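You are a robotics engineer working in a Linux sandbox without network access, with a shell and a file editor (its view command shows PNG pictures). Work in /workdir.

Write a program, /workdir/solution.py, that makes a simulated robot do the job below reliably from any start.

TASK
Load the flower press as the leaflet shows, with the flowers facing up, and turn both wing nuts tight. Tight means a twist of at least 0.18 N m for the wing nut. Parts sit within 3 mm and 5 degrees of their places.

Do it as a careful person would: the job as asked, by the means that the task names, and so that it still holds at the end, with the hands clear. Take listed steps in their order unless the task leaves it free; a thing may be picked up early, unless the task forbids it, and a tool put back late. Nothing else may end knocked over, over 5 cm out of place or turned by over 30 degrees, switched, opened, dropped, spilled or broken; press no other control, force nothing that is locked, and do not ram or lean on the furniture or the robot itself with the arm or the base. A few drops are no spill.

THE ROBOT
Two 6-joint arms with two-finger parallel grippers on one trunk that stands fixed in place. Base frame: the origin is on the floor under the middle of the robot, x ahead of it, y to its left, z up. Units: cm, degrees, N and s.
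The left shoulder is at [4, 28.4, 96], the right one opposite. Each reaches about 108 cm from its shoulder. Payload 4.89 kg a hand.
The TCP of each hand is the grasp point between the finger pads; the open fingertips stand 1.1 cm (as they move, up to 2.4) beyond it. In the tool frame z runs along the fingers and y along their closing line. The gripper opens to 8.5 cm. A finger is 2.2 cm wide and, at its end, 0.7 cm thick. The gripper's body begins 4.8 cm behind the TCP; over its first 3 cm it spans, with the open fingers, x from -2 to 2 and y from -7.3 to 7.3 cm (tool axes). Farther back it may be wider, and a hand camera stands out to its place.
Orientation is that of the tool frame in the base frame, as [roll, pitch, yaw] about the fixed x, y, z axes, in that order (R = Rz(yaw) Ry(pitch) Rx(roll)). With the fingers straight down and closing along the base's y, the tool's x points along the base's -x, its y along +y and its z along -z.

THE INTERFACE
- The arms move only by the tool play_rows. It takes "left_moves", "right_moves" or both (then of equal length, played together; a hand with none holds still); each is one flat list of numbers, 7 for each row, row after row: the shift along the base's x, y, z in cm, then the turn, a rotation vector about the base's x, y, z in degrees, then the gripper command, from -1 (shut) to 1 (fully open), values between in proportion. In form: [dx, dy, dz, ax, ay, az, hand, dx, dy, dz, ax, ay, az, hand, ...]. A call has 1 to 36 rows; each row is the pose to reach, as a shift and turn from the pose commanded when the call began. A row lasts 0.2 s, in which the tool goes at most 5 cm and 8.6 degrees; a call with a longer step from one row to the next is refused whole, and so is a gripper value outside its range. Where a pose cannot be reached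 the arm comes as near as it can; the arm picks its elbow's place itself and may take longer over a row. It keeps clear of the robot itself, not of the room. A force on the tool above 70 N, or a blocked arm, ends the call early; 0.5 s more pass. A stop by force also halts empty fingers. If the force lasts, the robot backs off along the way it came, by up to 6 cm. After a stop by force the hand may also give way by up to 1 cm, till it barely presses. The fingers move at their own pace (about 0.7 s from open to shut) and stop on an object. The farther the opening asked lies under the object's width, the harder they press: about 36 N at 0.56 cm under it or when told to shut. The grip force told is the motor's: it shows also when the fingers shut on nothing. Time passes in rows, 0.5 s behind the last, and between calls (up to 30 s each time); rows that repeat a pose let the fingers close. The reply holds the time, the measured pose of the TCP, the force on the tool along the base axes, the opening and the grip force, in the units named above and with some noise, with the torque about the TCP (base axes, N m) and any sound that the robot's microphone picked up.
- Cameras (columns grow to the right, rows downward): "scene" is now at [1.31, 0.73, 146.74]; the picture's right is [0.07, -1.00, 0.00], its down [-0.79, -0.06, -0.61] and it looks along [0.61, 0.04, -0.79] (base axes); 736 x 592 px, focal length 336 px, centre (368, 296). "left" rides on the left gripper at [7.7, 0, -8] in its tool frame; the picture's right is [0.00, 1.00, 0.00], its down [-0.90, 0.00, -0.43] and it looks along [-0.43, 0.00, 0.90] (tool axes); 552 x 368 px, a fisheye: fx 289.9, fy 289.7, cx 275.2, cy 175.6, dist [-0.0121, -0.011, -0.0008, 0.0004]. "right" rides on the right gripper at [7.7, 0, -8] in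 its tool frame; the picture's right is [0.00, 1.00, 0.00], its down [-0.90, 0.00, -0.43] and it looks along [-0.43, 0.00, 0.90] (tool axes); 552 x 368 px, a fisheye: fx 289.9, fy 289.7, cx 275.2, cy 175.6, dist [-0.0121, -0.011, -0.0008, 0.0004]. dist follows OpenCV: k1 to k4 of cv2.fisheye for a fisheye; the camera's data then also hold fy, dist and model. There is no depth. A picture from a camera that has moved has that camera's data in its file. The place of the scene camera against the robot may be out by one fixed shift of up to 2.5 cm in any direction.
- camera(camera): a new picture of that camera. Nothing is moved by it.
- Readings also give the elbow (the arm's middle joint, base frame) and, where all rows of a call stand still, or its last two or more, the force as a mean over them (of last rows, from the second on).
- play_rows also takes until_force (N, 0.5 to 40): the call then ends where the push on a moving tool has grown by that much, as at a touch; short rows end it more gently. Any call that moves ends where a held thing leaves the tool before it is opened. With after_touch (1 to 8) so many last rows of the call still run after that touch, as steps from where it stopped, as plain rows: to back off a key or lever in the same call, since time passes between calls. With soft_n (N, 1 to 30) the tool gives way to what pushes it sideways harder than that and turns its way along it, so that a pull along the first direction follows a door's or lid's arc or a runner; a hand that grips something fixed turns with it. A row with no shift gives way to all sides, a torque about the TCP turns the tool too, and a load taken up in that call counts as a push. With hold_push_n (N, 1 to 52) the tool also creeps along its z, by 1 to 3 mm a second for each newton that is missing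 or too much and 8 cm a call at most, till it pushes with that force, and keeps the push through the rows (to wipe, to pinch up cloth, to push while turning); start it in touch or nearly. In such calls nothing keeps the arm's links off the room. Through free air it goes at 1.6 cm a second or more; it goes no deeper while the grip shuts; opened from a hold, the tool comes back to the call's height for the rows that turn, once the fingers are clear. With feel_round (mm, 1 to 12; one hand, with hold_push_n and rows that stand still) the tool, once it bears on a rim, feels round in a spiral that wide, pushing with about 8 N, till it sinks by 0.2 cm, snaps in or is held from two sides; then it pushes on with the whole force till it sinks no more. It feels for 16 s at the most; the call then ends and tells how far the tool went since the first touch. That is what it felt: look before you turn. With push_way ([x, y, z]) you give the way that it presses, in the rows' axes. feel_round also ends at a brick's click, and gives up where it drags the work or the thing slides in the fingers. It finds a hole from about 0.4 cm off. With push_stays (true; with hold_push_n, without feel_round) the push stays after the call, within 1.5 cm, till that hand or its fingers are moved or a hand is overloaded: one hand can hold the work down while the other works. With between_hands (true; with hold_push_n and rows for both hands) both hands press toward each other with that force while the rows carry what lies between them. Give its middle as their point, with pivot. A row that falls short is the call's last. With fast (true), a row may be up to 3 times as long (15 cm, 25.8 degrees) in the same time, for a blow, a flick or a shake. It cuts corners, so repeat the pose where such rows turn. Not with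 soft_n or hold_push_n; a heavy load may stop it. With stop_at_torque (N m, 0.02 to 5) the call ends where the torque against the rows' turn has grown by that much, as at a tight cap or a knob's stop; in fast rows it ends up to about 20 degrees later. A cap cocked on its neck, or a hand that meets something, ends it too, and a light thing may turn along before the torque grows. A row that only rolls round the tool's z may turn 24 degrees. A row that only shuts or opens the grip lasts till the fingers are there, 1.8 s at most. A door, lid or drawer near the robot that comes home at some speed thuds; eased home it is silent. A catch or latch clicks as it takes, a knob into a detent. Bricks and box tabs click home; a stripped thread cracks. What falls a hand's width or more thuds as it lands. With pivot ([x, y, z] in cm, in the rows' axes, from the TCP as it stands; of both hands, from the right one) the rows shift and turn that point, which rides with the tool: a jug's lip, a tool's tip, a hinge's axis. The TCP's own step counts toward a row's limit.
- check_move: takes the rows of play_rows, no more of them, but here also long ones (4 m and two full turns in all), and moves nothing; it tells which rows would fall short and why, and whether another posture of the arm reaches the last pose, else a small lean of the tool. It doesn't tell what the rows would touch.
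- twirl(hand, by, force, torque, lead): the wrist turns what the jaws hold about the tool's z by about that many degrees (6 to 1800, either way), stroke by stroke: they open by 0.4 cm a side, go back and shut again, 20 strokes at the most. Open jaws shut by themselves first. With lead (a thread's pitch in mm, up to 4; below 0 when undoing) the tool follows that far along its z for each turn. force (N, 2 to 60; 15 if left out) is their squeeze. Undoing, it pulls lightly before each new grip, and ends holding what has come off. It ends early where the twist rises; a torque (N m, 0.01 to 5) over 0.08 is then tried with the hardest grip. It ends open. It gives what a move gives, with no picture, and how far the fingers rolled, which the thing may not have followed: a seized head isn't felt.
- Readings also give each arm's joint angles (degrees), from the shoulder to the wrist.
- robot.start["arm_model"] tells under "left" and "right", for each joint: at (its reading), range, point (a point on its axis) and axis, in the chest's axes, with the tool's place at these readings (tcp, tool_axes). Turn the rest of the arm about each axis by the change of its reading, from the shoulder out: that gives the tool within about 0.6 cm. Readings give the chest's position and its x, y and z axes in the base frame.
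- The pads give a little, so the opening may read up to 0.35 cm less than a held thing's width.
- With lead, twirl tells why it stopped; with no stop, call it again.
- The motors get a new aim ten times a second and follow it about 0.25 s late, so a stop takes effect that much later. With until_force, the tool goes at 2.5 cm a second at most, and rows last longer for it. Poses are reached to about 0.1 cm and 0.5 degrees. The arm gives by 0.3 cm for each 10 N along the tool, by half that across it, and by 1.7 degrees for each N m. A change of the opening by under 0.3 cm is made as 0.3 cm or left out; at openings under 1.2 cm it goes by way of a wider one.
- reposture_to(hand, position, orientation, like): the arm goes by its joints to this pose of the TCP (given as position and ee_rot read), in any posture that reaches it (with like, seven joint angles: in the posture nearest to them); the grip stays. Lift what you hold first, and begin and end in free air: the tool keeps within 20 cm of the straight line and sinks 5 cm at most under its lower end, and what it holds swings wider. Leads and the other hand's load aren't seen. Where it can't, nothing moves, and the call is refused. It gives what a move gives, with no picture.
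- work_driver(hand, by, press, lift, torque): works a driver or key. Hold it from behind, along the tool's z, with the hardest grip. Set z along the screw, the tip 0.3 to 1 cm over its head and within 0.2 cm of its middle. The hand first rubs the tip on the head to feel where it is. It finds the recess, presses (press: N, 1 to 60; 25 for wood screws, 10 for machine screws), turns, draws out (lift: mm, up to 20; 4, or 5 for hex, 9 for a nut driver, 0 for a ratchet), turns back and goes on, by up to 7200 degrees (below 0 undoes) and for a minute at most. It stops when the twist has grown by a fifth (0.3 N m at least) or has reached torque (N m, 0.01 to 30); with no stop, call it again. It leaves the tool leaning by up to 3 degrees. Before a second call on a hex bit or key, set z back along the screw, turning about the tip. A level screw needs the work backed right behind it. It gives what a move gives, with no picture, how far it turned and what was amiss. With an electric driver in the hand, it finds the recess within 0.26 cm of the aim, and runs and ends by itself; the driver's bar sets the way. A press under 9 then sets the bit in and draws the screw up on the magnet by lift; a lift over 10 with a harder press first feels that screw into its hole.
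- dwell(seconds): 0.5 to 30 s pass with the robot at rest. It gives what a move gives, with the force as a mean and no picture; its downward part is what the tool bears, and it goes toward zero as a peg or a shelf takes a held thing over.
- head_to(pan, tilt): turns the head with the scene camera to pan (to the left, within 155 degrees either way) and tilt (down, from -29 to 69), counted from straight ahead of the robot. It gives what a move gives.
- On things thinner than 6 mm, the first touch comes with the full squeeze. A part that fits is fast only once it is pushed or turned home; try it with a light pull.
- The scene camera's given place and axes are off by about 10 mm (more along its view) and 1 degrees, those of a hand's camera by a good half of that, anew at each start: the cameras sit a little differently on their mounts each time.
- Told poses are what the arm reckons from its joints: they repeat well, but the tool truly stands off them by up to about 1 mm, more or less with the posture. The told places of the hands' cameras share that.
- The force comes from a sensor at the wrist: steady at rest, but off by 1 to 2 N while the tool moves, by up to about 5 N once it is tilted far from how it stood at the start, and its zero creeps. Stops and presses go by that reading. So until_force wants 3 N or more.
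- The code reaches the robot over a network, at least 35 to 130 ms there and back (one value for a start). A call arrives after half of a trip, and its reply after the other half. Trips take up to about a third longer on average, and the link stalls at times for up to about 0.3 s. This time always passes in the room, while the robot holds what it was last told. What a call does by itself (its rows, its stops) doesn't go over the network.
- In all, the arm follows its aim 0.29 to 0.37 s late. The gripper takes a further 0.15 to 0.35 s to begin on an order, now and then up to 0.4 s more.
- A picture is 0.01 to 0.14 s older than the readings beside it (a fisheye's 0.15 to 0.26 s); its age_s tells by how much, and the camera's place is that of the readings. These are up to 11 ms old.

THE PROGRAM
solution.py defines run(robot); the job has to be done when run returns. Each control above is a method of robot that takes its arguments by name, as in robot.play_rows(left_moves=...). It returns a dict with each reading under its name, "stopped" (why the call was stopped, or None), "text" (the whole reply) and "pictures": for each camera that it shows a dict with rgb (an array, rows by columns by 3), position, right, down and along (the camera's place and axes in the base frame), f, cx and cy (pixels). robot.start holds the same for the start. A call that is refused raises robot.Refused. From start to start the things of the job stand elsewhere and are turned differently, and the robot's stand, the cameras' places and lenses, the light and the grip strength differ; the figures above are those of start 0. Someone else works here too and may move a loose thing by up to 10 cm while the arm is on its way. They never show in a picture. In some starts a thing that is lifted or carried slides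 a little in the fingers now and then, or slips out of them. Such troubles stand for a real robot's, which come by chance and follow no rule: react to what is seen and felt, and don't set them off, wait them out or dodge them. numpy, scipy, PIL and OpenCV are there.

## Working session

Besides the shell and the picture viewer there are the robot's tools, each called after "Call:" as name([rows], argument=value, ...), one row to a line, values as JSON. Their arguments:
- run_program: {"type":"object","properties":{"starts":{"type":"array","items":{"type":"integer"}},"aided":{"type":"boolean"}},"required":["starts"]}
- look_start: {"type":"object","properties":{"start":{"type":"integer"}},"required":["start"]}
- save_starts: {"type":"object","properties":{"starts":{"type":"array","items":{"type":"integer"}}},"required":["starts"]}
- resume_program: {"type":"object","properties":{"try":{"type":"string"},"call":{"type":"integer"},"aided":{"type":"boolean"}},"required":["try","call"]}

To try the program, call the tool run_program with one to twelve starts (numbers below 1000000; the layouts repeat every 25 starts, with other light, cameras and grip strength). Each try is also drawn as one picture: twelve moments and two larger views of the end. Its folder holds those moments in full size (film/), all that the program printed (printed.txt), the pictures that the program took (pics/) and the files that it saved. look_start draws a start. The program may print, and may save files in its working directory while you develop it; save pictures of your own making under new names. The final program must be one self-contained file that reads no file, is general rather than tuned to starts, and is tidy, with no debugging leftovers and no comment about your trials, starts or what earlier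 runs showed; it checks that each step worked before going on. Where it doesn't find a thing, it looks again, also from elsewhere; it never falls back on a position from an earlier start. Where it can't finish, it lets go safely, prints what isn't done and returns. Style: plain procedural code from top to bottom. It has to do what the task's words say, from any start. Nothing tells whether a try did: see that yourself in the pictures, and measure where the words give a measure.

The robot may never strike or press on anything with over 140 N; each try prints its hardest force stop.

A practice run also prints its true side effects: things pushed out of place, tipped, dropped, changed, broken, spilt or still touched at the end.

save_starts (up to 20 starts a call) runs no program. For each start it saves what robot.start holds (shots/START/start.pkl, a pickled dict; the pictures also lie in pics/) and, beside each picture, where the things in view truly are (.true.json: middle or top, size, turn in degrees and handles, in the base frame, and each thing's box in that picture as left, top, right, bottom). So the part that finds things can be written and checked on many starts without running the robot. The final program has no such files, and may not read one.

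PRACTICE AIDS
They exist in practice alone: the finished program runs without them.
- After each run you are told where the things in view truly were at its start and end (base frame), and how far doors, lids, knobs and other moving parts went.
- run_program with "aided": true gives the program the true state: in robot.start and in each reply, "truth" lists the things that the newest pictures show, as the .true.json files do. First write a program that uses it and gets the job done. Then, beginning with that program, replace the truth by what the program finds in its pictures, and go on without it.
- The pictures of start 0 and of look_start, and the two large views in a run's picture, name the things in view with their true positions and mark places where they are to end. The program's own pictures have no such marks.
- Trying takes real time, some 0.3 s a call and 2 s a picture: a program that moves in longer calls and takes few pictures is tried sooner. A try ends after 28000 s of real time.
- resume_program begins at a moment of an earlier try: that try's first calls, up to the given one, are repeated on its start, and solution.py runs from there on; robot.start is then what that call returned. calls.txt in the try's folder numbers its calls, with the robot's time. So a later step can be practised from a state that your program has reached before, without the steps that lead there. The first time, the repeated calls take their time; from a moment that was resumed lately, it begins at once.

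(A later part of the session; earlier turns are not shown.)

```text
[264 p58] sight_washer right True [71.64, -1.98, 80.42] y0.00 t0.0 T[71.7, -2.0, 80.5] y43.0 t0
[264 p58] fit_washer -1 -> True at 615.6
[264 p58] find_small [('washer', [81.6, -29.4, 75.6]), ('nut', [65.1, -5.1, 74.7]), ('nut', [62.2, 5.7, 74.7])]
[268 p60] sight_washer right True [81.64, -29.3, 75.86] y0.00 t0.0 T[81.7, -29.3, 75.9] y-45.0 t0
[277 p60] take right washer w2.04 f36.7 tilt 35 q[-10.0, 55.0, 0.0, 59.0, 93.0, 61.0, 52.0]
[279 p61] check_grip washer d[-0.21, 0.02, 0.21] [-0.0, 0.0, -0.0] world [80.94, -3.74, 83.41] y-69.43 t34.5 T[80.9, -3.6, 83.6] y-42.0 t35
[287 p62] check_grip washer d[0.01, -0.03, 0.01] [0.0, 0.0, 0.0] world [77.51, 5.48, 83.45] y110.23 t34.9 T[77.6, 5.3, 83.6] y138.0 t35
[294 p62] thread_washer done T[86.7, 3.7, 80.5] y164.0 t0
[298 p64] sight_washer right True [86.77, 3.72, 80.53] y0.00 t0.0 T[86.7, 3.7, 80.5] y164.0 t0
[298 p64] fit_washer 1 -> True at 686.4
[298 p64] find_small [('nut', [65.1, -5.1, 74.7]), ('nut', [62.2, 5.7, 74.7])]
[305 p67] nut_pose [65.78, -5.03, 75.69] y-59.91 t89.4 mid[64.96, -5.5, 75.68] roll -17 q0.97 T[65.0, -5.5, 75.7] y-59.0 t90
[305 p67] plan_standing 0.9 right goal [64.41, -11.9, 75.22] y0.00 t22.0
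[311 p67] take right nut w0.96 f30.7 tilt 20 q[17.0, 34.0, 0.0, 106.0, 157.0, 78.0, 18.0]
[316 p67] start_nut -1 -> False at 730.1
[316 p67] find_small [('nut', [62.2, 5.7, 74.7]), ('nut', [64.4, -11.9, 74.9])]
[323 p70] nut_pose [64.39, -11.73, 75.01] y1.15 t0.0 mid[64.39, -11.73, 75.95] roll 0 q0.96 T[64.4, -11.7, 75.9] y1.0 t0
[323 p70] plan_threading (np.float64(0.36448135433395284), 'right', 22.5)
[329 p70] take right nut w1.41 f31.6 tilt 0 q[16.0, 36.0, 0.0, 95.0, 131.0, 90.0, -8.0]
[331 p71] nut_in_hand q0.93
[331 p71] check_grip nut d[-0.08, -0.0, 0.0] [-0.0, -0.0, 0.0] world [77.78, 4.46, 83.03] y88.30 t0.2 T[77.8, 4.4, 84.0] y88.0 t1
[334 p71] upward_force 0.4 z84.40 nut [71.71, -1.97, 81.72] y82.80 t0.1
[340 p71] upward_force -2.6 z83.95 nut [71.67, -1.98, 81.27] y-102.30 t0.3
[343 p71] start_nut -1 -> True at 789.7
Stopped: end of test. Not done: starting a nut, running a nut down, starting a nut, running a nut down, tightening a nut, tightening a nut, tightening a nut.
[344 p71] real time 1427 cpu 69

start 203: the program ran to its end; ended at 420 s after 161 calls; force stops 0; side effects: none; picture: runs/037_start203/film.png
truly, at the start (base frame, cm): press base middle [69.1, 2.7, 78.2], turned -113.0 degrees; pink flower blotter middle [47.0, 9.5, 76.2], turned -45.0 degrees; plain blotter middle [52.9, 15.4, 76.2], turned -45.0 degrees; blue flower blotter middle [90.4, -22.1, 76.2], turned -45.0 degrees; plain blotter middle [41.0, 3.5, 76.2], turned -45.0 degrees; yellow flower blotter middle [58.8, 21.4, 76.3], turned -45.0 degrees; plain blotter middle [96.3, -16.1, 76.3], turned -45.0 degrees; press plate middle [84.4, -28.0, 76.6], turned -45.0 degrees; washer middle [76.0, -30.8, 75.9], turned -45.0 degrees; washer middle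 [81.7, -36.4, 75.9], turned -45.0 degrees; wing nut middle [75.1, -7.5, 75.8], turned 75.0 degrees; wing nut middle [72.6, -14.6, 75.8], turned 91.0 degrees; flower pressing board middle [68.6, -6.4, 75.1], turned -45.0 degrees; grey silicone mat middle [76.4, -1.7, 74.1], turned -135.0 degrees; stencil wallet middle [81.0, 39.3, 90.7], turned -135.0 degrees; flower press leaflet middle [95.1, 8.8, 87.4], turned -45.0 degrees
truly, at the end (base frame, cm): press base middle [69.1, 2.7, 78.2], turned -113.0 degrees; pink flower blotter middle [85.6, -27.3, 77.4], turned 135.0 degrees; plain blotter middle [52.9, 15.4, 76.2], turned -45.0 degrees; blue flower blotter middle [90.4, -22.1, 76.2], turned -45.0 degrees; plain blotter middle [41.0, 3.5, 76.2], turned -45.0 degrees; yellow flower blotter middle [58.8, 21.4, 76.3], turned -45.0 degrees; plain blotter middle [96.3, -16.1, 76.3], turned -45.0 degrees; press plate middle [84.4, -28.0, 76.6], turned -45.0 degrees; washer middle [76.0, -30.8, 75.9], turned -45.0 degrees; washer middle [81.7, -36.4, 75.9], turned -45.0 degrees; wing nut middle [75.1, -7.7, 75.7], turned 75.0 degrees; wing nut middle [72.6, -14.9, 75.7], turned 91.0 degrees; cling film box middle [71.3, 49.4, 93.2], turned -135.0 degrees; transfer tape roll middle [73.8, 61.5, 90.7], turned -135.0 degrees
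, 15.4, 76.2] y-45.0 t0
[135 p42] load_layer plain -> False at 351.2
[137 p43] spot_card plain True [52.97, 15.46, 76.07] y-45.07 t0.0 T[52.9, 15.4, 76.2] y-45.0 t0
[139 p44] spot_card plain False [52.97, 15.46, 76.07] y-45.07 t0.0 T[52.9, 15.4, 76.2] y-45.0 t0
[139 p44] sight_card right plain False [52.97, 15.46, 76.07] y-45.07 t0.0 T[52.9, 15.4, 76.2] y-45.0 t0
[139 p44] load_layer plain -> False at 361.6
[141 p45] spot_card plain True [52.96, 15.46, 76.04] y-45.12 t0.0 T[52.9, 15.4, 76.2] y-45.0 t0
[143 p46] spot_card plain False [52.96, 15.46, 76.04] y-45.12 t0.0 T[52.9, 15.4, 76.2] y-45.0 t0
[143 p46] sight_card right plain False [52.96, 15.46, 76.04] y-45.12 t0.0 T[52.9, 15.4, 76.2] y-45.0 t0
[143 p46] load_layer plain -> False at 371.7
[145 p47] spot_card plain True [52.99, 15.43, 76.06] y-45.09 t0.0 T[52.9, 15.4, 76.2] y-45.0 t0
[147 p48] spot_card plain False [52.99, 15.43, 76.06] y-45.09 t0.0 T[52.9, 15.4, 76.2] y-45.0 t0
[147 p48] sight_card right plain False [52.99, 15.43, 76.06] y-45.09 t0.0 T[52.9, 15.4, 76.2] y-45.0 t0
[147 p48] load_layer plain -> False at 381.9
[149 p49] spot_card plain True [53.0, 15.46, 76.08] y-45.10 t0.0 T[52.9, 15.4, 76.2] y-45.0 t0
[151 p50] spot_card plain False [53.0, 15.46, 76.08] y-45.10 t0.0 T[52.9, 15.4, 76.2] y-45.0 t0
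[151 p50] sight_card right plain False [53.0, 15.46, 76.08] y-45.10 t0.0 T[52.9, 15.4, 76.2] y-45.0 t0
[151 p50] load_layer plain -> False at 391.9
[153 p51] spot_card plain True [52.95, 15.43, 76.09] y-45.08 t0.0 T[52.9, 15.4, 76.2] y-45.0 t0
[155 p52] spot_card plain False [52.95, 15.43, 76.09] y-45.08 t0.0 T[52.9, 15.4, 76.2] y-45.0 t0
[155 p52] sight_card right plain False [52.95, 15.43, 76.09] y-45.08 t0.0 T[52.9, 15.4, 76.2] y-45.0 t0
[155 p52] load_layer plain -> False at 402.0
[157 p53] spot_card plain True [52.97, 15.45, 76.06] y-45.13 t0.0 T[52.9, 15.4, 76.2] y-45.0 t0
[159 p54] spot_card plain False [52.97, 15.45, 76.06] y-45.13 t0.0 T[52.9, 15.4, 76.2] y-45.0 t0
[159 p54] sight_card right plain False [52.97, 15.45, 76.06] y-45.13 t0.0 T[52.9, 15.4, 76.2] y-45.0 t0
[159 p54] load_layer plain -> False at 411.9
Stopped: it got no further. Not done: loading layer 2 (plain), loading layer 3 (blue), loading layer 4 (plain), loading layer 5 (yellow), loading layer 6 (plain), loading layer 7 (plate), fitting a washer, fitting a washer, starting a nut, running a nut down, starting a nut, running a nut down, tightening a nut, tightening a nut, tightening a nut.
[161 p54] real time 700 cpu 104

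start 204: the program ran to its end; ended at 342 s after 121 calls; force stops 0; side effects: none; picture: runs/037_start204/film.png
truly, at the start (base frame, cm): press base middle [68.6, 14.9, 78.2], turned -45.0 degrees; pink flower blotter middle [43.4, 27.2, 76.2], turned -45.0 degrees; plain blotter middle [49.3, 33.1, 76.2], turned -45.0 degrees; blue flower blotter middle [86.8, -4.4, 76.2], turned -45.0 degrees; plain blotter middle [37.5, 21.2, 76.2], turned -45.0 degrees; yellow flower blotter middle [55.3, 39.0, 76.3], turned -45.0 degrees; plain blotter middle [92.8, 1.6, 76.3], turned -45.0 degrees; press plate middle [80.9, -10.3, 76.6], turned -45.0 degrees; washer middle [72.5, -13.1, 75.9], turned -45.0 degrees; washer middle [78.1, -18.7, 75.9], turned -45.0 degrees; wing nut middle [67.7, 0.3, 75.7], turned 180.0 degrees; wing nut middle [63.1, 10.8, 75.8], turned -48.0 degrees; flower pressing board middle [65.0, 11.3, 75.1], turned -45.0 degrees; grey silicone mat middle [72.9, 16.0, 74.1], turned -135.0 degrees; flower press leaflet middle [91.5, 26.5, 87.4], turned -45.0 degrees; stencil wallet middle [77.4, 57.0, 90.7], turned -135.0 degrees
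truly, at the end (base frame, cm): press base middle [68.6, 14.9, 78.2], turned -45.0 degrees; pink flower blotter middle [68.6, 14.9, 77.0], turned 135.0 degrees; plain blotter middle [49.3, 33.1, 76.2], turned -45.0 degrees; blue flower blotter middle [86.8, -4.4, 76.2], turned -45.0 degrees; plain blotter middle [37.5, 21.2, 76.2], turned -45.0 degrees; yellow flower blotter middle [55.3, 39.0, 76.3], turned -45.0 degrees; plain blotter middle [92.8, 1.6, 76.3], turned -45.0 degrees; press plate middle [80.9, -10.3, 76.6], turned -45.0 degrees; washer middle [72.5, -13.1, 75.9], turned -45.0 degrees; washer middle [78.1, -18.7, 75.9], turned -45.0 degrees; wing nut middle [67.4, 0.4, 75.7], turned 180.0 degrees; wing nut middle [63.3, 10.6, 75.7], turned -47.0 degrees; cling film box middle [67.8, 67.1, 93.2], turned -135.0 degrees; baking paper roll middle [72.1, 64.4, 88.8], turned -135.0 degrees; transfer tape roll middle [70.3, 79.2, 90.7], turned -135.0 degrees; stencil wallet middle [77.4, 57.0, 90.7], turned -135.0 degrees
90 t0.0 T[49.3, 33.1, 76.2] y-45.0 t0
[96 p37] load_layer plain -> False at 274.1
[98 p38] spot_card plain True [49.36, 33.12, 76.0] y-44.93 t0.0 T[49.3, 33.1, 76.2] y-45.0 t0
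[100 p39] spot_card plain False [49.36, 33.12, 76.0] y-44.93 t0.0 T[49.3, 33.1, 76.2] y-45.0 t0
[100 p39] sight_card left plain False [49.36, 33.12, 76.0] y-44.93 t0.0 T[49.3, 33.1, 76.2] y-45.0 t0
[100 p39] load_layer plain -> False at 284.2
[102 p40] spot_card plain True [49.38, 33.11, 76.01] y-44.90 t0.0 T[49.3, 33.1, 76.2] y-45.0 t0
[104 p41] spot_card plain False [49.38, 33.11, 76.01] y-44.90 t0.0 T[49.3, 33.1, 76.2] y-45.0 t0
[104 p41] sight_card left plain False [49.38, 33.11, 76.01] y-44.90 t0.0 T[49.3, 33.1, 76.2] y-45.0 t0
[104 p41] load_layer plain -> False at 294.3
[106 p42] spot_card plain True [49.35, 33.1, 76.03] y-44.91 t0.0 T[49.3, 33.1, 76.2] y-45.0 t0
[108 p43] spot_card plain False [49.35, 33.1, 76.03] y-44.91 t0.0 T[49.3, 33.1, 76.2] y-45.0 t0
[108 p43] sight_card left plain False [49.35, 33.1, 76.03] y-44.91 t0.0 T[49.3, 33.1, 76.2] y-45.0 t0
[108 p43] load_layer plain -> False at 304.7
[110 p44] spot_card plain True [49.38, 33.11, 76.03] y-44.93 t0.0 T[49.3, 33.1, 76.2] y-45.0 t0
[112 p45] spot_card plain False [49.38, 33.11, 76.03] y-44.93 t0.0 T[49.3, 33.1, 76.2] y-45.0 t0
[112 p45] sight_card left plain False [49.38, 33.11, 76.03] y-44.93 t0.0 T[49.3, 33.1, 76.2] y-45.0 t0
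[112 p45] load_layer plain -> False at 315.3
[114 p46] spot_card plain True [49.36, 33.1, 76.01] y-44.94 t0.0 T[49.3, 33.1, 76.2] y-45.0 t0
[116 p47] spot_card plain False [49.36, 33.1, 76.01] y-44.94 t0.0 T[49.3, 33.1, 76.2] y-45.0 t0
[116 p47] sight_card left plain False [49.36, 33.1, 76.01] y-44.94 t0.0 T[49.3, 33.1, 76.2] y-45.0 t0
[116 p47] load_layer plain -> False at 325.7
[118 p48] spot_card plain True [49.38, 33.14, 76.02] y-44.91 t0.0 T[49.3, 33.1, 76.2] y-45.0 t0
[120 p49] spot_card plain False [49.38, 33.14, 76.02] y-44.91 t0.0 T[49.3, 33.1, 76.2] y-45.0 t0
[120 p49] sight_card left plain False [49.38, 33.14, 76.02] y-44.91 t0.0 T[49.3, 33.1, 76.2] y-45.0 t0
[120 p49] load_layer plain -> False at 336.2
Stopped: it got no further. Not done: loading layer 2 (plain), loading layer 3 (blue), loading layer 4 (plain), loading layer 5 (yellow), loading layer 6 (plain), loading layer 7 (plate), fitting a washer, fitting a washer, starting a nut, running a nut down, starting a nut, running a nut down, tightening a nut, tightening a nut, tightening a nut.
[121 p49] real time 620 cpu 109

start 205: the program ran to its end; ended at 342 s after 118 calls; force stops 0; side effects: none; picture: runs/037_start205/film.png
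truly, at the start (base frame, cm): press base middle [67.7, 27.8, 78.2], turned -55.0 degrees; pink flower blotter middle [43.4, 34.2, 76.2], turned -45.0 degrees; plain blotter middle [49.4, 40.2, 76.2], turned -45.0 degrees; blue flower blotter middle [86.8, 2.7, 76.2], turned -45.0 degrees; plain blotter middle [37.5, 28.3, 76.2], turned -45.0 degrees; yellow flower blotter middle [55.3, 46.1, 76.3], turned -45.0 degrees; plain blotter middle [92.8, 8.6, 76.3], turned -45.0 degrees; press plate middle [80.9, -3.3, 76.6], turned -45.0 degrees; washer middle [72.5, -6.0, 75.9], turned -45.0 degrees; washer middle [78.1, -11.7, 75.9], turned -45.0 degrees; wing nut middle [54.0, 18.5, 75.7], turned 19.0 degrees; wing nut middle [63.5, 15.8, 75.8], turned -171.0 degrees; stencil wallet middle [77.5, 64.0, 90.7], turned -135.0 degrees; flower press leaflet middle [91.6, 33.6, 87.4], turned -45.0 degrees; grey silicone mat middle [72.9, 23.1, 74.1], turned -135.0 degrees; flower pressing board middle [65.1, 18.4, 75.1], turned -45.0 degrees
truly, at the end (base frame, cm): press base middle [67.7, 27.8, 78.2], turned -55.0 degrees; pink flower blotter middle [67.6, 27.8, 77.1], turned 125.0 degrees; plain blotter middle [49.4, 40.2, 76.2], turned -45.0 degrees; blue flower blotter middle [86.8, 2.7, 76.2], turned -45.0 degrees; plain blotter middle [37.5, 28.3, 76.2], turned -45.0 degrees; yellow flower blotter middle [55.3, 46.1, 76.3], turned -45.0 degrees; plain blotter middle [92.8, 8.6, 76.3], turned -45.0 degrees; press plate middle [80.9, -3.3, 76.6], turned -45.0 degrees; washer middle [72.5, -6.0, 75.9], turned -45.0 degrees; washer middle [78.1, -11.7, 75.9], turned -45.0 degrees; wing nut middle [53.8, 18.4, 75.7], turned 19.0 degrees; wing nut middle [63.3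, 15.8, 75.7], turned -171.0 degrees; cling film box middle [67.8, 74.1, 93.2], turned -135.0 degrees; baking paper roll middle [72.2, 71.5, 88.8], turned -135.0 degrees; stencil wallet middle [77.5, 64.0, 90.7], turned -135.0 degrees; transfer tape roll middle [70.3, 86.3, 90.7], turned -135.0 degrees
.05] y-44.99 t0.0 T[49.4, 40.2, 76.2] y-45.0 t0
[93 p37] load_layer plain -> False at 272.6
[95 p38] spot_card plain True [49.29, 40.18, 76.01] y-45.03 t0.0 T[49.4, 40.2, 76.2] y-45.0 t0
[97 p39] spot_card plain False [49.29, 40.18, 76.01] y-45.03 t0.0 T[49.4, 40.2, 76.2] y-45.0 t0
[97 p39] sight_card left plain False [49.29, 40.18, 76.01] y-45.03 t0.0 T[49.4, 40.2, 76.2] y-45.0 t0
[97 p39] load_layer plain -> False at 283.4
[99 p40] spot_card plain True [49.3, 40.19, 76.02] y-45.05 t0.0 T[49.4, 40.2, 76.2] y-45.0 t0
[101 p41] spot_card plain False [49.3, 40.19, 76.02] y-45.05 t0.0 T[49.4, 40.2, 76.2] y-45.0 t0
[101 p41] sight_card left plain False [49.3, 40.19, 76.02] y-45.05 t0.0 T[49.4, 40.2, 76.2] y-45.0 t0
[101 p41] load_layer plain -> False at 293.9
[103 p42] spot_card plain True [49.3, 40.18, 76.03] y-45.01 t0.0 T[49.4, 40.2, 76.2] y-45.0 t0
[105 p43] spot_card plain False [49.3, 40.18, 76.03] y-45.01 t0.0 T[49.4, 40.2, 76.2] y-45.0 t0
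[105 p43] sight_card left plain False [49.3, 40.18, 76.03] y-45.01 t0.0 T[49.4, 40.2, 76.2] y-45.0 t0
[105 p43] load_layer plain -> False at 304.7
[107 p44] spot_card plain True [49.31, 40.21, 76.0] y-45.04 t0.0 T[49.4, 40.2, 76.2] y-45.0 t0
[109 p45] spot_card plain False [49.31, 40.21, 76.0] y-45.04 t0.0 T[49.4, 40.2, 76.2] y-45.0 t0
[109 p45] sight_card left plain False [49.31, 40.21, 76.0] y-45.04 t0.0 T[49.4, 40.2, 76.2] y-45.0 t0
[109 p45] load_layer plain -> False at 314.9
[111 p46] spot_card plain True [49.3, 40.2, 76.03] y-44.93 t0.0 T[49.4, 40.2, 76.2] y-45.0 t0
[113 p47] spot_card plain False [49.3, 40.2, 76.03] y-44.93 t0.0 T[49.4, 40.2, 76.2] y-45.0 t0
[113 p47] sight_card left plain False [49.3, 40.2, 76.03] y-44.93 t0.0 T[49.4, 40.2, 76.2] y-45.0 t0
[113 p47] load_layer plain -> False at 325.4
[115 p48] spot_card plain True [49.28, 40.22, 76.02] y-45.01 t0.0 T[49.4, 40.2, 76.2] y-45.0 t0
[117 p49] spot_card plain False [49.28, 40.22, 76.02] y-45.01 t0.0 T[49.4, 40.2, 76.2] y-45.0 t0
[117 p49] sight_card left plain False [49.28, 40.22, 76.02] y-45.01 t0.0 T[49.4, 40.2, 76.2] y-45.0 t0
[117 p49] load_layer plain -> False at 335.9
Stopped: it got no further. Not done: loading layer 2 (plain), loading layer 3 (blue), loading layer 4 (plain), loading layer 5 (yellow), loading layer 6 (plain), loading layer 7 (plate), fitting a washer, fitting a washer, starting a nut, running a nut down, starting a nut, running a nut down, tightening a nut, tightening a nut, tightening a nut.
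[118 p49] real time 619 cpu 108

start 206: the program ran to its end; ended at 1845 s after 733 calls; force stops 0; side effects: none; picture: runs/037_start206/film.png
truly, at the start (base frame, cm): press base middle [76.7, 13.7, 78.2], turned 151.0 degrees; pink flower blotter middle [46.9, 23.6, 76.2], turned -45.0 degrees; plain blotter middle [52.9, 29.6, 76.2], turned -45.0 degrees; blue flower blotter middle [90.4, -7.9, 76.2], turned -45.0 degrees; plain blotter middle [41.0, 17.7, 76.2], turned -45.0 degrees; yellow flower blotter middle [58.8, 35.5, 76.3], turned -45.0 degrees; plain blotter middle [96.3, -2.0, 76.3], turned -45.0 degrees; press plate middle [84.4, -13.8, 76.6], turned -45.0 degrees; washer middle [76.0, -16.6, 75.9], turned -45.0 degrees; washer middle [81.7, -22.3, 75.9], turned -45.0 degrees; wing nut middle [63.4, 3.7, 75.7], turned 74.0 degrees; wing nut middle [62.4, 8.9, 75.8], turned -68.0 degrees; stencil wallet middle [81.0, 53.4, 90.7], turned -135.0 degrees; flower pressing board middle [68.6, 7.8, 75.1], turned -45.0 degrees; cling film box middle [71.3, 63.5, 93.2], turned -135.0 degrees; grey silicone mat middle [76.4, 12.5, 74.1], turned -135.0 degrees
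truly, at the end (base frame, cm): press base middle [76.7, 13.7, 78.2], turned 151.0 degrees; pink flower blotter middle [76.7, 13.6, 77.0], turned 151.0 degrees; plain blotter middle [76.7, 13.7, 77.4], turned 151.0 degrees; blue flower blotter middle [76.7, 13.6, 77.8], turned 151.0 degrees; plain blotter middle [76.8, 13.7, 78.2], turned 151.0 degrees; yellow flower blotter middle [76.7, 13.7, 78.6], turned 151.0 degrees; plain blotter middle [76.7, 13.7, 79.0], turned 151.0 degrees; press plate middle [76.8, 13.7, 79.8], turned 151.0 degrees; washer middle [88.3, 9.8, 75.2], turned 104.0 degrees; washer middle [83.7, 9.8, 80.5], turned 129.0 degrees; wing nut middle [63.3, 3.5, 75.7], turned 74.0 degrees; wing nut middle [62.5, 8.7, 75.7], turned -68.0 degrees; cling film box middle [71.3, 63.6, 93.2], turned -135.0 degrees; transfer tape roll middle [73.8, 75.7, 90.7], turned -135.0 degrees; baking paper roll middle [75.7, 60.9, 88.7], turned -135.0 degrees
4.0 t0
Trying again: the washer is out of reach
[508 p119] recover recovered
[529 p127] find_small [('nut', [63.1, 3.8, 74.7]), ('nut', [62.9, 8.8, 74.7]), ('washer', [88.3, 9.7, 75.4])]
[533 p129] sight_washer left True [88.24, 9.77, 75.2] y0.00 t0.0 T[88.3, 9.8, 75.2] y104.0 t0
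Trying again: the washer is out of reach
[536 p129] recover recovered
[557 p137] find_small [('nut', [63.1, 3.8, 74.7]), ('nut', [62.9, 8.8, 74.7]), ('washer', [88.3, 9.7, 75.4])]
[561 p139] sight_washer left True [88.28, 9.79, 75.15] y0.00 t0.0 T[88.3, 9.8, 75.2] y104.0 t0
Trying again: the washer is out of reach
[564 p139] recover recovered
[585 p147] find_small [('nut', [63.1, 3.8, 74.7]), ('nut', [62.9, 8.8, 74.7]), ('washer', [88.3, 9.7, 75.4])]
[589 p149] sight_washer left True [88.26, 9.79, 75.16] y0.00 t0.0 T[88.3, 9.8, 75.2] y104.0 t0
Trying again: the washer is out of reach
[592 p149] recover recovered
[613 p157] find_small [('nut', [63.1, 3.8, 74.7]), ('nut', [62.9, 8.8, 74.7]), ('washer', [88.3, 9.7, 75.4])]
[617 p159] sight_washer left True [88.26, 9.8, 75.19] y0.00 t0.0 T[88.3, 9.8, 75.2] y104.0 t0
Trying again: the washer is out of reach
[620 p159] recover recovered
[641 p167] find_small [('nut', [63.1, 3.8, 74.7]), ('nut', [62.9, 8.8, 74.7]), ('washer', [88.3, 9.7, 75.4])]
[645 p169] sight_washer left True [88.25, 9.78, 75.19] y0.00 t0.0 T[88.3, 9.8, 75.2] y104.0 t0
Trying again: the washer is out of reach
[648 p169] recover recovered
[669 p177] find_small [('nut', [63.1, 3.8, 74.7]), ('nut', [62.9, 8.8, 74.7]), ('washer', [88.3, 9.7, 75.4])]
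[673 p179] sight_washer left True [88.25, 9.79, 75.16] y0.00 t0.0 T[88.3, 9.8, 75.2] y104.0 t0
Trying again: the washer is out of reach
[676 p179] recover recovered
[697 p187] find_small [('nut', [63.1, 3.8, 74.7]), ('nut', [62.9, 8.8, 74.7]), ('washer', [88.3, 9.7, 75.4])]
[701 p189] sight_washer left True [88.27, 9.79, 75.16] y0.00 t0.0 T[88.3, 9.8, 75.2] y104.0 t0
Trying again: the washer is out of reach
[704 p189] recover recovered
[725 p197] find_small [('nut', [63.1, 3.8, 74.7]), ('nut', [62.9, 8.8, 74.7]), ('washer', [88.3, 9.7, 75.4])]
[729 p199] sight_washer left True [88.26, 9.77, 75.19] y0.00 t0.0 T[88.3, 9.8, 75.2] y104.0 t0
Trying again: the washer is out of reach
[732 p199] recover recovered
Stopped: the washer is out of reach. Not done: fitting a washer, starting a nut, running a nut down, starting a nut, running a nut down, tightening a nut, tightening a nut, tightening a nut.
[733 p199] real time 2328 cpu 122

start 207: the program ran to its end; ended at 382 s after 136 calls; force stops 0; side effects: none; picture: runs/037_start207/film.png
truly, at the start (base frame, cm): press base middle [72.6, 15.1, 78.2], turned -56.0 degrees; pink flower blotter middle [43.4, 27.2, 76.2], turned -45.0 degrees; plain blotter middle [49.4, 33.1, 76.2], turned -45.0 degrees; blue flower blotter middle [86.8, -4.4, 76.2], turned -45.0 degrees; plain blotter middle [37.5, 21.2, 76.2], turned -45.0 degrees; yellow flower blotter middle [55.3, 39.0, 76.3], turned -45.0 degrees; plain blotter middle [92.8, 1.6, 76.3], turned -45.0 degrees; press plate middle [80.9, -10.3, 76.6], turned -45.0 degrees; washer middle [72.5, -13.1, 75.9], turned -45.0 degrees; washer middle [78.1, -18.7, 75.9], turned -45.0 degrees; wing nut middle [68.2, 3.3, 75.8], turned -5.0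 degrees; wing nut middle [59.7, 6.8, 75.7], turned -30.0 degrees; flower pressing board middle [65.1, 11.3, 75.1], turned -45.0 degrees; grey silicone mat middle [72.9, 16.0, 74.1], turned -135.0 degrees
truly, at the end (base frame, cm): press base middle [72.6, 15.1, 78.2], turned -56.0 degrees; pink flower blotter middle [72.6, 15.0, 77.0], turned 124.0 degrees; plain blotter middle [49.3, 33.0, 76.2], turned -45.0 degrees; blue flower blotter middle [86.8, -4.4, 76.2], turned -45.0 degrees; plain blotter middle [37.5, 21.2, 76.2], turned -45.0 degrees; yellow flower blotter middle [55.3, 39.0, 76.3], turned -45.0 degrees; plain blotter middle [92.8, 1.6, 76.3], turned -45.0 degrees; press plate middle [80.9, -10.3, 76.6], turned -45.0 degrees; washer middle [72.5, -13.1, 75.9], turned -45.0 degrees; washer middle [78.1, -18.7, 75.9], turned -45.0 degrees; wing nut middle [68.0, 3.3, 75.7], turned -6.0 degrees; wing nut middle [59.5, 6.9, 75.7], turned -31.0 degrees; cling film box middle [67.8, 67.1, 93.2], turned -135.0 degrees; baking paper roll middle [72.2, 64.4, 88.8], turned -135.0 degrees; transfer tape roll middle [70.3, 79.2, 90.7], turned -135.0 degrees; stencil wallet middle [77.5, 57.0, 90.7], turned -135.0 degrees
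.45 t0.0 T[49.3, 33.0, 76.2] y-45.0 t0
[111 p39] load_layer plain -> False at 313.6
[113 p40] spot_card plain True [49.35, 33.1, 76.04] y-45.43 t0.0 T[49.3, 33.0, 76.2] y-45.0 t0
[115 p41] spot_card plain False [49.35, 33.1, 76.04] y-45.43 t0.0 T[49.3, 33.0, 76.2] y-45.0 t0
[115 p41] sight_card left plain False [49.35, 33.1, 76.04] y-45.43 t0.0 T[49.3, 33.0, 76.2] y-45.0 t0
[115 p41] load_layer plain -> False at 323.8
[117 p42] spot_card plain True [49.35, 33.1, 76.02] y-45.45 t0.0 T[49.3, 33.0, 76.2] y-45.0 t0
[119 p43] spot_card plain False [49.35, 33.1, 76.02] y-45.45 t0.0 T[49.3, 33.0, 76.2] y-45.0 t0
[119 p43] sight_card left plain False [49.35, 33.1, 76.02] y-45.45 t0.0 T[49.3, 33.0, 76.2] y-45.0 t0
[119 p43] load_layer plain -> False at 334.1
[121 p44] spot_card plain True [49.36, 33.1, 75.99] y-45.49 t0.0 T[49.3, 33.0, 76.2] y-45.0 t0
[123 p45] spot_card plain False [49.36, 33.1, 75.99] y-45.49 t0.0 T[49.3, 33.0, 76.2] y-45.0 t0
[123 p45] sight_card left plain False [49.36, 33.1, 75.99] y-45.49 t0.0 T[49.3, 33.0, 76.2] y-45.0 t0
[123 p45] load_layer plain -> False at 344.5
[125 p46] spot_card plain True [49.34, 33.08, 76.0] y-45.49 t0.0 T[49.3, 33.0, 76.2] y-45.0 t0
[127 p47] spot_card plain False [49.34, 33.08, 76.0] y-45.49 t0.0 T[49.3, 33.0, 76.2] y-45.0 t0
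[127 p47] sight_card left plain False [49.34, 33.08, 76.0] y-45.49 t0.0 T[49.3, 33.0, 76.2] y-45.0 t0
[127 p47] load_layer plain -> False at 354.9
[129 p48] spot_card plain True [49.35, 33.09, 76.01] y-45.48 t0.0 T[49.3, 33.0, 76.2] y-45.0 t0
[131 p49] spot_card plain False [49.35, 33.09, 76.01] y-45.48 t0.0 T[49.3, 33.0, 76.2] y-45.0 t0
[131 p49] sight_card left plain False [49.35, 33.09, 76.01] y-45.48 t0.0 T[49.3, 33.0, 76.2] y-45.0 t0
[131 p49] load_layer plain -> False at 365.3
[133 p50] spot_card plain True [49.34, 33.08, 76.02] y-45.45 t0.0 T[49.3, 33.0, 76.2] y-45.0 t0
[135 p51] spot_card plain False [49.34, 33.08, 76.02] y-45.45 t0.0 T[49.3, 33.0, 76.2] y-45.0 t0
[135 p51] sight_card left plain False [49.34, 33.08, 76.02] y-45.45 t0.0 T[49.3, 33.0, 76.2] y-45.0 t0
[135 p51] load_layer plain -> False at 375.8
Stopped: it got no further. Not done: loading layer 2 (plain), loading layer 3 (blue), loading layer 4 (plain), loading layer 5 (yellow), loading layer 6 (plain), loading layer 7 (plate), fitting a washer, fitting a washer, starting a nut, running a nut down, starting a nut, running a nut down, tightening a nut, tightening a nut, tightening a nut.
[136 p51] real time 670 cpu 117

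start 208: the program ran to its end; ended at 1282 s after 564 calls; force stops 0; side effects: none; picture: runs/037_start208/film.png
truly, at the start (base frame, cm): press base middle [72.1, 4.2, 78.2], turned -45.0 degrees; pink flower blotter middle [47.0, 16.5, 76.2], turned -45.0 degrees; plain blotter middle [52.9, 22.5, 76.2], turned -45.0 degrees; blue flower blotter middle [90.4, -15.0, 76.2], turned -45.0 degrees; plain blotter middle [41.0, 10.6, 76.2], turned -45.0 degrees; yellow flower blotter middle [58.8, 28.4, 76.3], turned -45.0 degrees; plain blotter middle [96.3, -9.1, 76.3], turned -45.0 degrees; press plate middle [84.4, -20.9, 76.6], turned -45.0 degrees; washer middle [76.0, -23.7, 75.9], turned -45.0 degrees; washer middle [81.7, -29.3, 75.9], turned -45.0 degrees; wing nut middle [66.5, -5.3, 75.7], turned 27.0 degrees; wing nut middle [63.7, 1.2, 75.8], turned -106.0 degrees; flower pressing board middle [68.6, 0.7, 75.1], turned -45.0 degrees; stencil wallet middle [81.0, 46.3, 90.7], turned -135.0 degrees; cling film box middle [71.3, 56.5, 93.2], turned -135.0 degrees; grey silicone mat middle [76.4, 5.4, 74.1], turned -135.0 degrees
truly, at the end (base frame, cm): press base middle [72.1, 4.2, 78.2], turned -45.0 degrees; pink flower blotter middle [72.1, 4.3, 77.0], turned 135.0 degrees; plain blotter middle [72.2, 4.2, 77.4], turned 135.0 degrees; blue flower blotter middle [72.1, 4.2, 77.8], turned 135.0 degrees; plain blotter middle [72.2, 4.2, 78.2], turned 135.0 degrees; yellow flower blotter middle [72.1, 4.2, 78.6], turned 135.0 degrees; plain blotter middle [72.2, 4.2, 79.0], turned 135.0 degrees; press plate middle [72.0, 4.3, 79.8], turned 135.0 degrees; washer middle [77.8, -1.4, 80.5], turned -124.0 degrees; washer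 middle [66.5, 9.9, 80.5], turned 159.0 degrees; wing nut middle [66.3, -5.5, 75.7], turned 27.0 degrees; wing nut middle [77.8, -1.5, 82.1], turned -96.0 degrees; cling film box middle [71.3, 56.5, 93.2], turned -135.0 degrees; transfer tape roll middle [73.8, 68.5, 90.7], turned -135.0 degrees; baking paper roll middle [75.7, 53.8, 88.7], turned -135.0 degrees
, ('nut', [64.0, 1.0, 74.8]), ('washer', [69.8, -14.2, 75.1])]
[468 p89] sight_washer right True [69.71, -14.39, 75.11] y0.00 t0.0 T[69.6, -14.3, 75.1] y-2.0 t0
[474 p89] STOP stopped in row 3 (right hand): the held thing left the tool; the commanded pose is now the measured one
Trying again: stopped in row 3 (right hand): the held thing left the tool; the commanded pose is now the measured one
[477 p89] recover recovered
[477 p89] find_small [('nut', [66.5, -5.2, 74.8]), ('nut', [64.0, 1.0, 74.8]), ('washer', [69.7, -14.4, 75.1])]
[482 p91] sight_washer right True [69.61, -14.46, 75.12] y0.00 t0.0 T[69.5, -14.4, 75.1] y-4.0 t0
[491 p91] take left washer w2.05 f23.4 tilt 45 q[20.0, 59.0, 0.0, 62.0, 118.0, 45.0, 85.0]
[493 p92] check_grip washer d[-0.04, -0.03, -0.04] [-0.0, -0.0, -0.0] world [75.73, 7.57, 83.5] y44.80 t44.9 T[75.7, 7.7, 83.4] y-27.0 t45
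[500 p93] check_grip washer d[0.06, 0.02, 0.06] [0.0, -0.0, 0.0] world [68.72, 0.78, 83.4] y-135.40 t44.9 T[68.8, 0.9, 83.4] y153.0 t45
[506 p93] thread_washer done T[66.5, 9.9, 80.5] y159.0 t0
[511 p95] sight_washer left True [66.46, 9.77, 80.4] y0.00 t0.0 T[66.5, 9.9, 80.5] y159.0 t0
[511 p95] fit_washer 1 -> True at 1164.0
[511 p95] find_small [('nut', [66.5, -5.2, 74.8]), ('nut', [64.0, 1.0, 74.8])]
[519 p98] nut_pose [64.48, 0.58, 75.64] y-105.96 t86.7 mid[63.57, 0.82, 75.7] roll -18 q0.94 T[63.6, 0.9, 75.7] y-106.0 t90
[519 p98] plan_standing 0.5 left goal [58.27, -1.18, 75.29] y0.00 t22.0
[527 p98] take left nut w0.97 f16.4 tilt 17 q[28.0, 38.0, 0.0, 97.0, 147.0, 102.0, -18.0]
[533 p98] start_nut -1 -> False at 1213.3
[533 p98] find_small [('nut', [66.5, -5.2, 74.8]), ('nut', [58.3, -1.2, 75.0])]
[541 p101] nut_pose [58.15, -0.95, 75.03] y1.66 t0.0 mid[58.15, -0.95, 75.97] roll 0 q0.94 T[58.2, -0.9, 75.9] y3.0 t0
[541 p101] plan_threading (np.float64(0.36442858172181725), 'left', -22.5)
[547 p101] take left nut w1.4 f15.4 tilt 0 q[28.0, 38.0, 0.0, 92.0, 129.0, 90.0, 7.0]
[549 p102] nut_in_hand q0.94
[549 p102] check_grip nut d[-0.0, -0.0, 0.0] [0.0, 0.0, 0.0] world [74.77, 6.81, 83.07] y67.00 t0.1 T[74.8, 6.9, 84.0] y68.0 t0
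[553 p102] upward_force -0.4 z84.50 nut [77.68, -1.56, 81.77] y87.30 t0.2
[559 p102] upward_force -3.3 z83.98 nut [77.68, -1.59, 81.25] y-97.20 t0.1
[562 p102] start_nut -1 -> True at 1275.1
Stopped: end of test. Not done: starting a nut, running a nut down, starting a nut, running a nut down, tightening a nut, tightening a nut, tightening a nut.
[564 p102] real time 2270 cpu 92

start 209: the program ran to its end; ended at 1283 s after 586 calls; force stops 0; side effects: none; picture: runs/037_start209/film.png
truly, at the start (base frame, cm): press base middle [59.7, -27.0, 78.2], turned -32.0 degrees; pink flower blotter middle [49.9, -6.5, 76.2], turned -90.0 degrees; plain blotter middle [58.3, -6.5, 76.2], turned -90.0 degrees; blue flower blotter middle [58.3, -59.5, 76.2], turned -90.0 degrees; plain blotter middle [41.5, -6.5, 76.2], turned -90.0 degrees; yellow flower blotter middle [66.7, -6.5, 76.3], turned -90.0 degrees; plain blotter middle [66.7, -59.5, 76.3], turned -90.0 degrees; press plate middle [49.9, -59.5, 76.6], turned -90.0 degrees; washer middle [42.0, -55.5, 75.9], turned -90.0 degrees; washer middle [42.0, -63.5, 75.9], turned -90.0 degrees; wing nut middle [45.7, -26.4, 75.7], turned -108.0 degrees; wing nut middle [48.1, -40.4, 75.7], turned -26.0 degrees; large blue mat middle [45.5, -86.0, 74.0], turned 174.0 degrees; flower pressing board middle [54.0, -33.0, 75.1], turned -90.0 degrees; grey silicone mat middle [62.8, -35.2, 74.1], turned 180.0 degrees
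truly, at the end (base frame, cm): press base middle [59.7, -27.0, 78.2], turned -32.0 degrees; pink flower blotter middle [59.6, -27.0, 77.0], turned 148.0 degrees; plain blotter middle [59.7, -26.9, 78.2], turned 148.0 degrees; blue flower blotter middle [59.6, -26.9, 77.8], turned 148.0 degrees; plain blotter middle [59.7, -26.9, 77.4], turned 148.0 degrees; yellow flower blotter middle [59.7, -27.0, 78.6], turned 148.0 degrees; plain blotter middle [59.7, -26.9, 79.0], turned 148.0 degrees; press plate middle [59.7, -27.0, 79.8], turned 148.0 degrees; washer middle [66.5, -30.0, 81.0], turned 106.0 degrees; washer middle [66.6, -31.5, 81.2], turned -160.0 degrees; wing nut middle [45.6, -26.6, 75.7], turned -108.0 degrees; wing nut middle [47.9, -40.3, 75.7], turned -27.0 degrees
world [57.07, -31.11, 83.36] y-121.20 t45.2 T[57.1, -31.1, 83.4] y92.0 t135
[414 p81] check_grip washer d[-0.0, 0.0, 0.0] [0.0, -0.0, 0.0] world [57.12, -31.14, 83.4] y-121.50 t45.1 T[57.1, -31.1, 83.4] y92.0 t135
Trying again: the washer misses the bolt
[427 p81] recover recovered
[427 p81] find_small [('washer', [42.0, -63.6, 75.6]), ('nut', [48.1, -40.1, 74.7]), ('nut', [46.2, -26.9, 74.7]), ('washer', [42.1, -33.0, 75.1])]
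[432 p83] sight_washer right True [42.1, -32.95, 75.03] y0.00 t0.0 T[42.1, -32.9, 75.1] y143.0 t180
[438 p83] take right washer w2.05 f24.6 tilt 45 q[-12.0, 25.0, 0.0, 114.0, 95.0, 83.0, 7.0]
[440 p84] check_grip washer d[0.03, -0.0, 0.03] [0.0, -0.0, 0.0] world [62.2, -22.98, 83.32] y58.40 t45.0 T[62.2, -23.0, 83.4] y-142.0 t135
[441 p84] STOP stopped in row 25 (right hand): the held thing left the tool; the commanded pose is now the measured one
Trying again: stopped in row 25 (right hand): the held thing left the tool; the commanded pose is now the measured one
[444 p84] recover recovered
[446 p85] find_small [('washer', [42.0, -63.6, 75.6]), ('nut', [48.1, -40.1, 74.7]), ('nut', [46.2, -26.9, 74.7])]
[450 p87] sight_washer right True [41.96, -63.5, 75.74] y0.00 t0.0 T[42.0, -63.5, 75.9] y-90.0 t0
[456 p87] take right washer w2.05 f24.6 tilt 35 q[-54.0, 24.0, 0.0, 113.0, 102.0, 82.0, 11.0]
[458 p88] check_grip washer d[-0.19, -0.04, 0.22] [-0.0, 0.0, -0.0] world [57.0, -31.2, 83.37] y-121.26 t34.9 T[57.2, -31.0, 83.7] y-148.0 t35
[464 p89] check_grip washer d[-0.2, -0.01, 0.21] [-0.0, -0.0, -0.0] world [56.87, -31.33, 83.18] y-121.63 t35.0 T[57.2, -31.0, 83.7] y-148.0 t35
[469 p89] thread_washer done T[66.6, -31.5, 81.2] y-160.0 t44
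[474 p91] sight_washer right False [66.47, -31.17, 80.34] y0.00 t0.0 T[66.6, -31.5, 81.2] y-160.0 t44
[474 p91] fit_washer -1 -> False at 1043.9
Trying again: no loose washer is in sight
[495 p99] recover recovered
Trying again: no loose washer is in sight
[513 p106] recover recovered
Trying again: no loose washer is in sight
[531 p113] recover recovered
Trying again: no loose washer is in sight
[549 p120] recover recovered
Trying again: no loose washer is in sight
[567 p127] recover recovered
Trying again: no loose washer is in sight
[585 p134] recover recovered
Stopped: no loose washer is in sight. Not done: fitting a washer, fitting a washer, starting a nut, running a nut down, starting a nut, running a nut down, tightening a nut, tightening a nut, tightening a nut.
[586 p134] real time 2061 cpu 99

start 210: the program ran to its end; ended at 161 s after 38 calls; force stops 0; side effects: none; picture: runs/037_start210/film.png
truly, at the start (base frame, cm): press base middle [75.6, 0.7, 78.2], turned -45.0 degrees; pink flower blotter middle [50.5, 13.0, 76.2], turned -45.0 degrees; plain blotter middle [56.4, 19.0, 76.2], turned -45.0 degrees; blue flower blotter middle [93.9, -18.5, 76.2], turned -45.0 degrees; plain blotter middle [44.5, 7.1, 76.2], turned -45.0 degrees; yellow flower blotter middle [62.4, 24.9, 76.3], turned -45.0 degrees; plain blotter middle [99.8, -12.6, 76.3], turned -45.0 degrees; press plate middle [88.0, -24.4, 76.6], turned -45.0 degrees; washer middle [79.6, -27.2, 75.9], turned -45.0 degrees; washer middle [85.2, -32.9, 75.9], turned -45.0 degrees; wing nut middle [66.5, 0.3, 75.8], turned 138.0 degrees; wing nut middle [72.3, -7.3, 75.8], turned 121.0 degrees; flower pressing board middle [72.1, -2.8, 75.1], turned -45.0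 degrees; grey silicone mat middle [80.0, 1.9, 74.1], turned -135.0 degrees; stencil wallet middle [84.5, 42.8, 90.7], turned -135.0 degrees
truly, at the end (base frame, cm): press base middle [75.6, 0.7, 78.2], turned -45.0 degrees; pink flower blotter middle [50.5, 13.0, 76.2], turned -45.0 degrees; plain blotter middle [56.4, 19.0, 76.2], turned -45.0 degrees; blue flower blotter middle [93.9, -18.5, 76.2], turned -45.0 degrees; plain blotter middle [44.5, 7.1, 76.2], turned -45.0 degrees; yellow flower blotter middle [62.4, 24.9, 76.3], turned -45.0 degrees; plain blotter middle [99.8, -12.6, 76.3], turned -45.0 degrees; press plate middle [88.0, -24.4, 76.6], turned -45.0 degrees; washer middle [79.6, -27.2, 75.9], turned -45.0 degrees; washer middle [85.2, -32.9, 75.9], turned -45.0 degrees; wing nut middle [66.5, 0.3, 75.8], turned 138.0 degrees; wing nut middle [72.3, -7.3, 75.8], turned 121.0 degrees; cling film box middle [74.8, 52.9, 93.2], turned -135.0 degrees; transfer tape roll middle [77.4, 65.1, 90.7], turned -135.0 degrees
Stopped: not all parts of the press are in sight. Not done: loading layer 1 (pink), loading layer 2 (plain), loading layer 3 (blue), loading layer 4 (plain), loading layer 5 (yellow), loading layer 6 (plain), loading layer 7 (plate), fitting a washer, fitting a washer, starting a nut, running a nut down, starting a nut, running a nut down, tightening a nut, tightening a nut, tightening a nut.
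[38 p12] real time 294 cpu 44

start 211: the program ran to its end; ended at 438 s after 155 calls; force stops 0; side effects: none; picture: runs/037_start211/film.png
truly, at the start (base frame, cm): press base middle [72.1, 25.5, 78.2], turned -45.0 degrees; pink flower blotter middle [46.9, 37.8, 76.2], turned -45.0 degrees; plain blotter middle [52.9, 43.7, 76.2], turned -45.0 degrees; blue flower blotter middle [90.4, 6.2, 76.2], turned -45.0 degrees; plain blotter middle [41.0, 31.8, 76.2], turned -45.0 degrees; yellow flower blotter middle [58.8, 49.6, 76.3], turned -45.0 degrees; plain blotter middle [96.3, 12.2, 76.3], turned -45.0 degrees; press plate middle [84.4, 0.3, 76.6], turned -45.0 degrees; washer middle [76.0, -2.5, 75.9], turned -45.0 degrees; washer middle [81.7, -8.1, 75.9], turned -45.0 degrees; wing nut middle [65.0, 16.0, 75.7], turned -17.0 degrees; wing nut middle [68.4, 19.0, 75.8], turned 45.0 degrees; flower pressing board middle [68.6, 21.9, 75.1], turned -45.0 degrees; grey silicone mat middle [76.4, 26.6, 74.1], turned -135.0 degrees; flower press leaflet middle [95.1, 37.1, 87.4], turned -45.0 degrees; stencil wallet middle [81.0, 67.6, 90.7], turned -135.0 degrees
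truly, at the end (base frame, cm): press base middle [72.1, 25.5, 78.2], turned -45.0 degrees; pink flower blotter middle [72.1, 25.5, 77.0], turned 135.0 degrees; plain blotter middle [52.9, 43.7, 76.2], turned -45.0 degrees; blue flower blotter middle [90.4, 6.2, 76.2], turned -45.0 degrees; plain blotter middle [41.0, 31.8, 76.2], turned -45.0 degrees; yellow flower blotter middle [58.8, 49.6, 76.3], turned -45.0 degrees; plain blotter middle [96.3, 12.2, 76.3], turned -45.0 degrees; press plate middle [84.4, 0.3, 76.6], turned -45.0 degrees; washer middle [76.0, -2.5, 75.9], turned -45.0 degrees; washer middle [81.7, -8.1, 75.9], turned -45.0 degrees; wing nut middle [64.8, 16.1, 75.7], turned -17.0 degrees; wing nut middle [68.3, 18.8, 75.7], turned 45.0 degrees; cling film box middle [71.3, 77.7, 93.2], turned -135.0 degrees; baking paper roll middle [75.7, 75.0, 88.8], turned -135.0 degrees; stencil wallet middle [81.0, 67.6, 90.7], turned -135.0 degrees
.0 T[52.9, 43.7, 76.2] y-45.0 t0
[130 p41] load_layer plain -> False at 368.7
[132 p42] spot_card plain True [52.88, 43.72, 75.93] y-44.71 t0.0 T[52.9, 43.7, 76.2] y-45.0 t0
[134 p43] spot_card plain False [52.88, 43.72, 75.93] y-44.71 t0.0 T[52.9, 43.7, 76.2] y-45.0 t0
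[134 p43] sight_card left plain False [52.88, 43.72, 75.93] y-44.71 t0.0 T[52.9, 43.7, 76.2] y-45.0 t0
[134 p43] load_layer plain -> False at 379.4
[136 p44] spot_card plain True [52.9, 43.72, 75.95] y-44.68 t0.0 T[52.9, 43.7, 76.2] y-45.0 t0
[138 p45] spot_card plain False [52.9, 43.72, 75.95] y-44.68 t0.0 T[52.9, 43.7, 76.2] y-45.0 t0
[138 p45] sight_card left plain False [52.9, 43.72, 75.95] y-44.68 t0.0 T[52.9, 43.7, 76.2] y-45.0 t0
[138 p45] load_layer plain -> False at 390.0
[140 p46] spot_card plain True [52.89, 43.71, 75.95] y-44.67 t0.0 T[52.9, 43.7, 76.2] y-45.0 t0
[142 p47] spot_card plain False [52.89, 43.71, 75.95] y-44.67 t0.0 T[52.9, 43.7, 76.2] y-45.0 t0
[142 p47] sight_card left plain False [52.89, 43.71, 75.95] y-44.67 t0.0 T[52.9, 43.7, 76.2] y-45.0 t0
[142 p47] load_layer plain -> False at 400.2
[144 p48] spot_card plain True [52.91, 43.72, 75.97] y-44.69 t0.0 T[52.9, 43.7, 76.2] y-45.0 t0
[146 p49] spot_card plain False [52.91, 43.72, 75.97] y-44.69 t0.0 T[52.9, 43.7, 76.2] y-45.0 t0
[146 p49] sight_card left plain False [52.91, 43.72, 75.97] y-44.69 t0.0 T[52.9, 43.7, 76.2] y-45.0 t0
[146 p49] load_layer plain -> False at 410.4
[148 p50] spot_card plain True [52.89, 43.72, 75.95] y-44.69 t0.0 T[52.9, 43.7, 76.2] y-45.0 t0
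[150 p51] spot_card plain False [52.89, 43.72, 75.95] y-44.69 t0.0 T[52.9, 43.7, 76.2] y-45.0 t0
[150 p51] sight_card left plain False [52.89, 43.72, 75.95] y-44.69 t0.0 T[52.9, 43.7, 76.2] y-45.0 t0
[150 p51] load_layer plain -> False at 421.0
[152 p52] spot_card plain True [52.9, 43.72, 75.96] y-44.68 t0.0 T[52.9, 43.7, 76.2] y-45.0 t0
[154 p53] spot_card plain False [52.9, 43.72, 75.96] y-44.68 t0.0 T[52.9, 43.7, 76.2] y-45.0 t0
[154 p53] sight_card left plain False [52.9, 43.72, 75.96] y-44.68 t0.0 T[52.9, 43.7, 76.2] y-45.0 t0
[154 p53] load_layer plain -> False at 431.8
Stopped: it got no further. Not done: loading layer 2 (plain), loading layer 3 (blue), loading layer 4 (plain), loading layer 5 (yellow), loading layer 6 (plain), loading layer 7 (plate), fitting a washer, fitting a washer, starting a nut, running a nut down, starting a nut, running a nut down, tightening a nut, tightening a nut, tightening a nut.
[155 p53] real time 724 cpu 124
```

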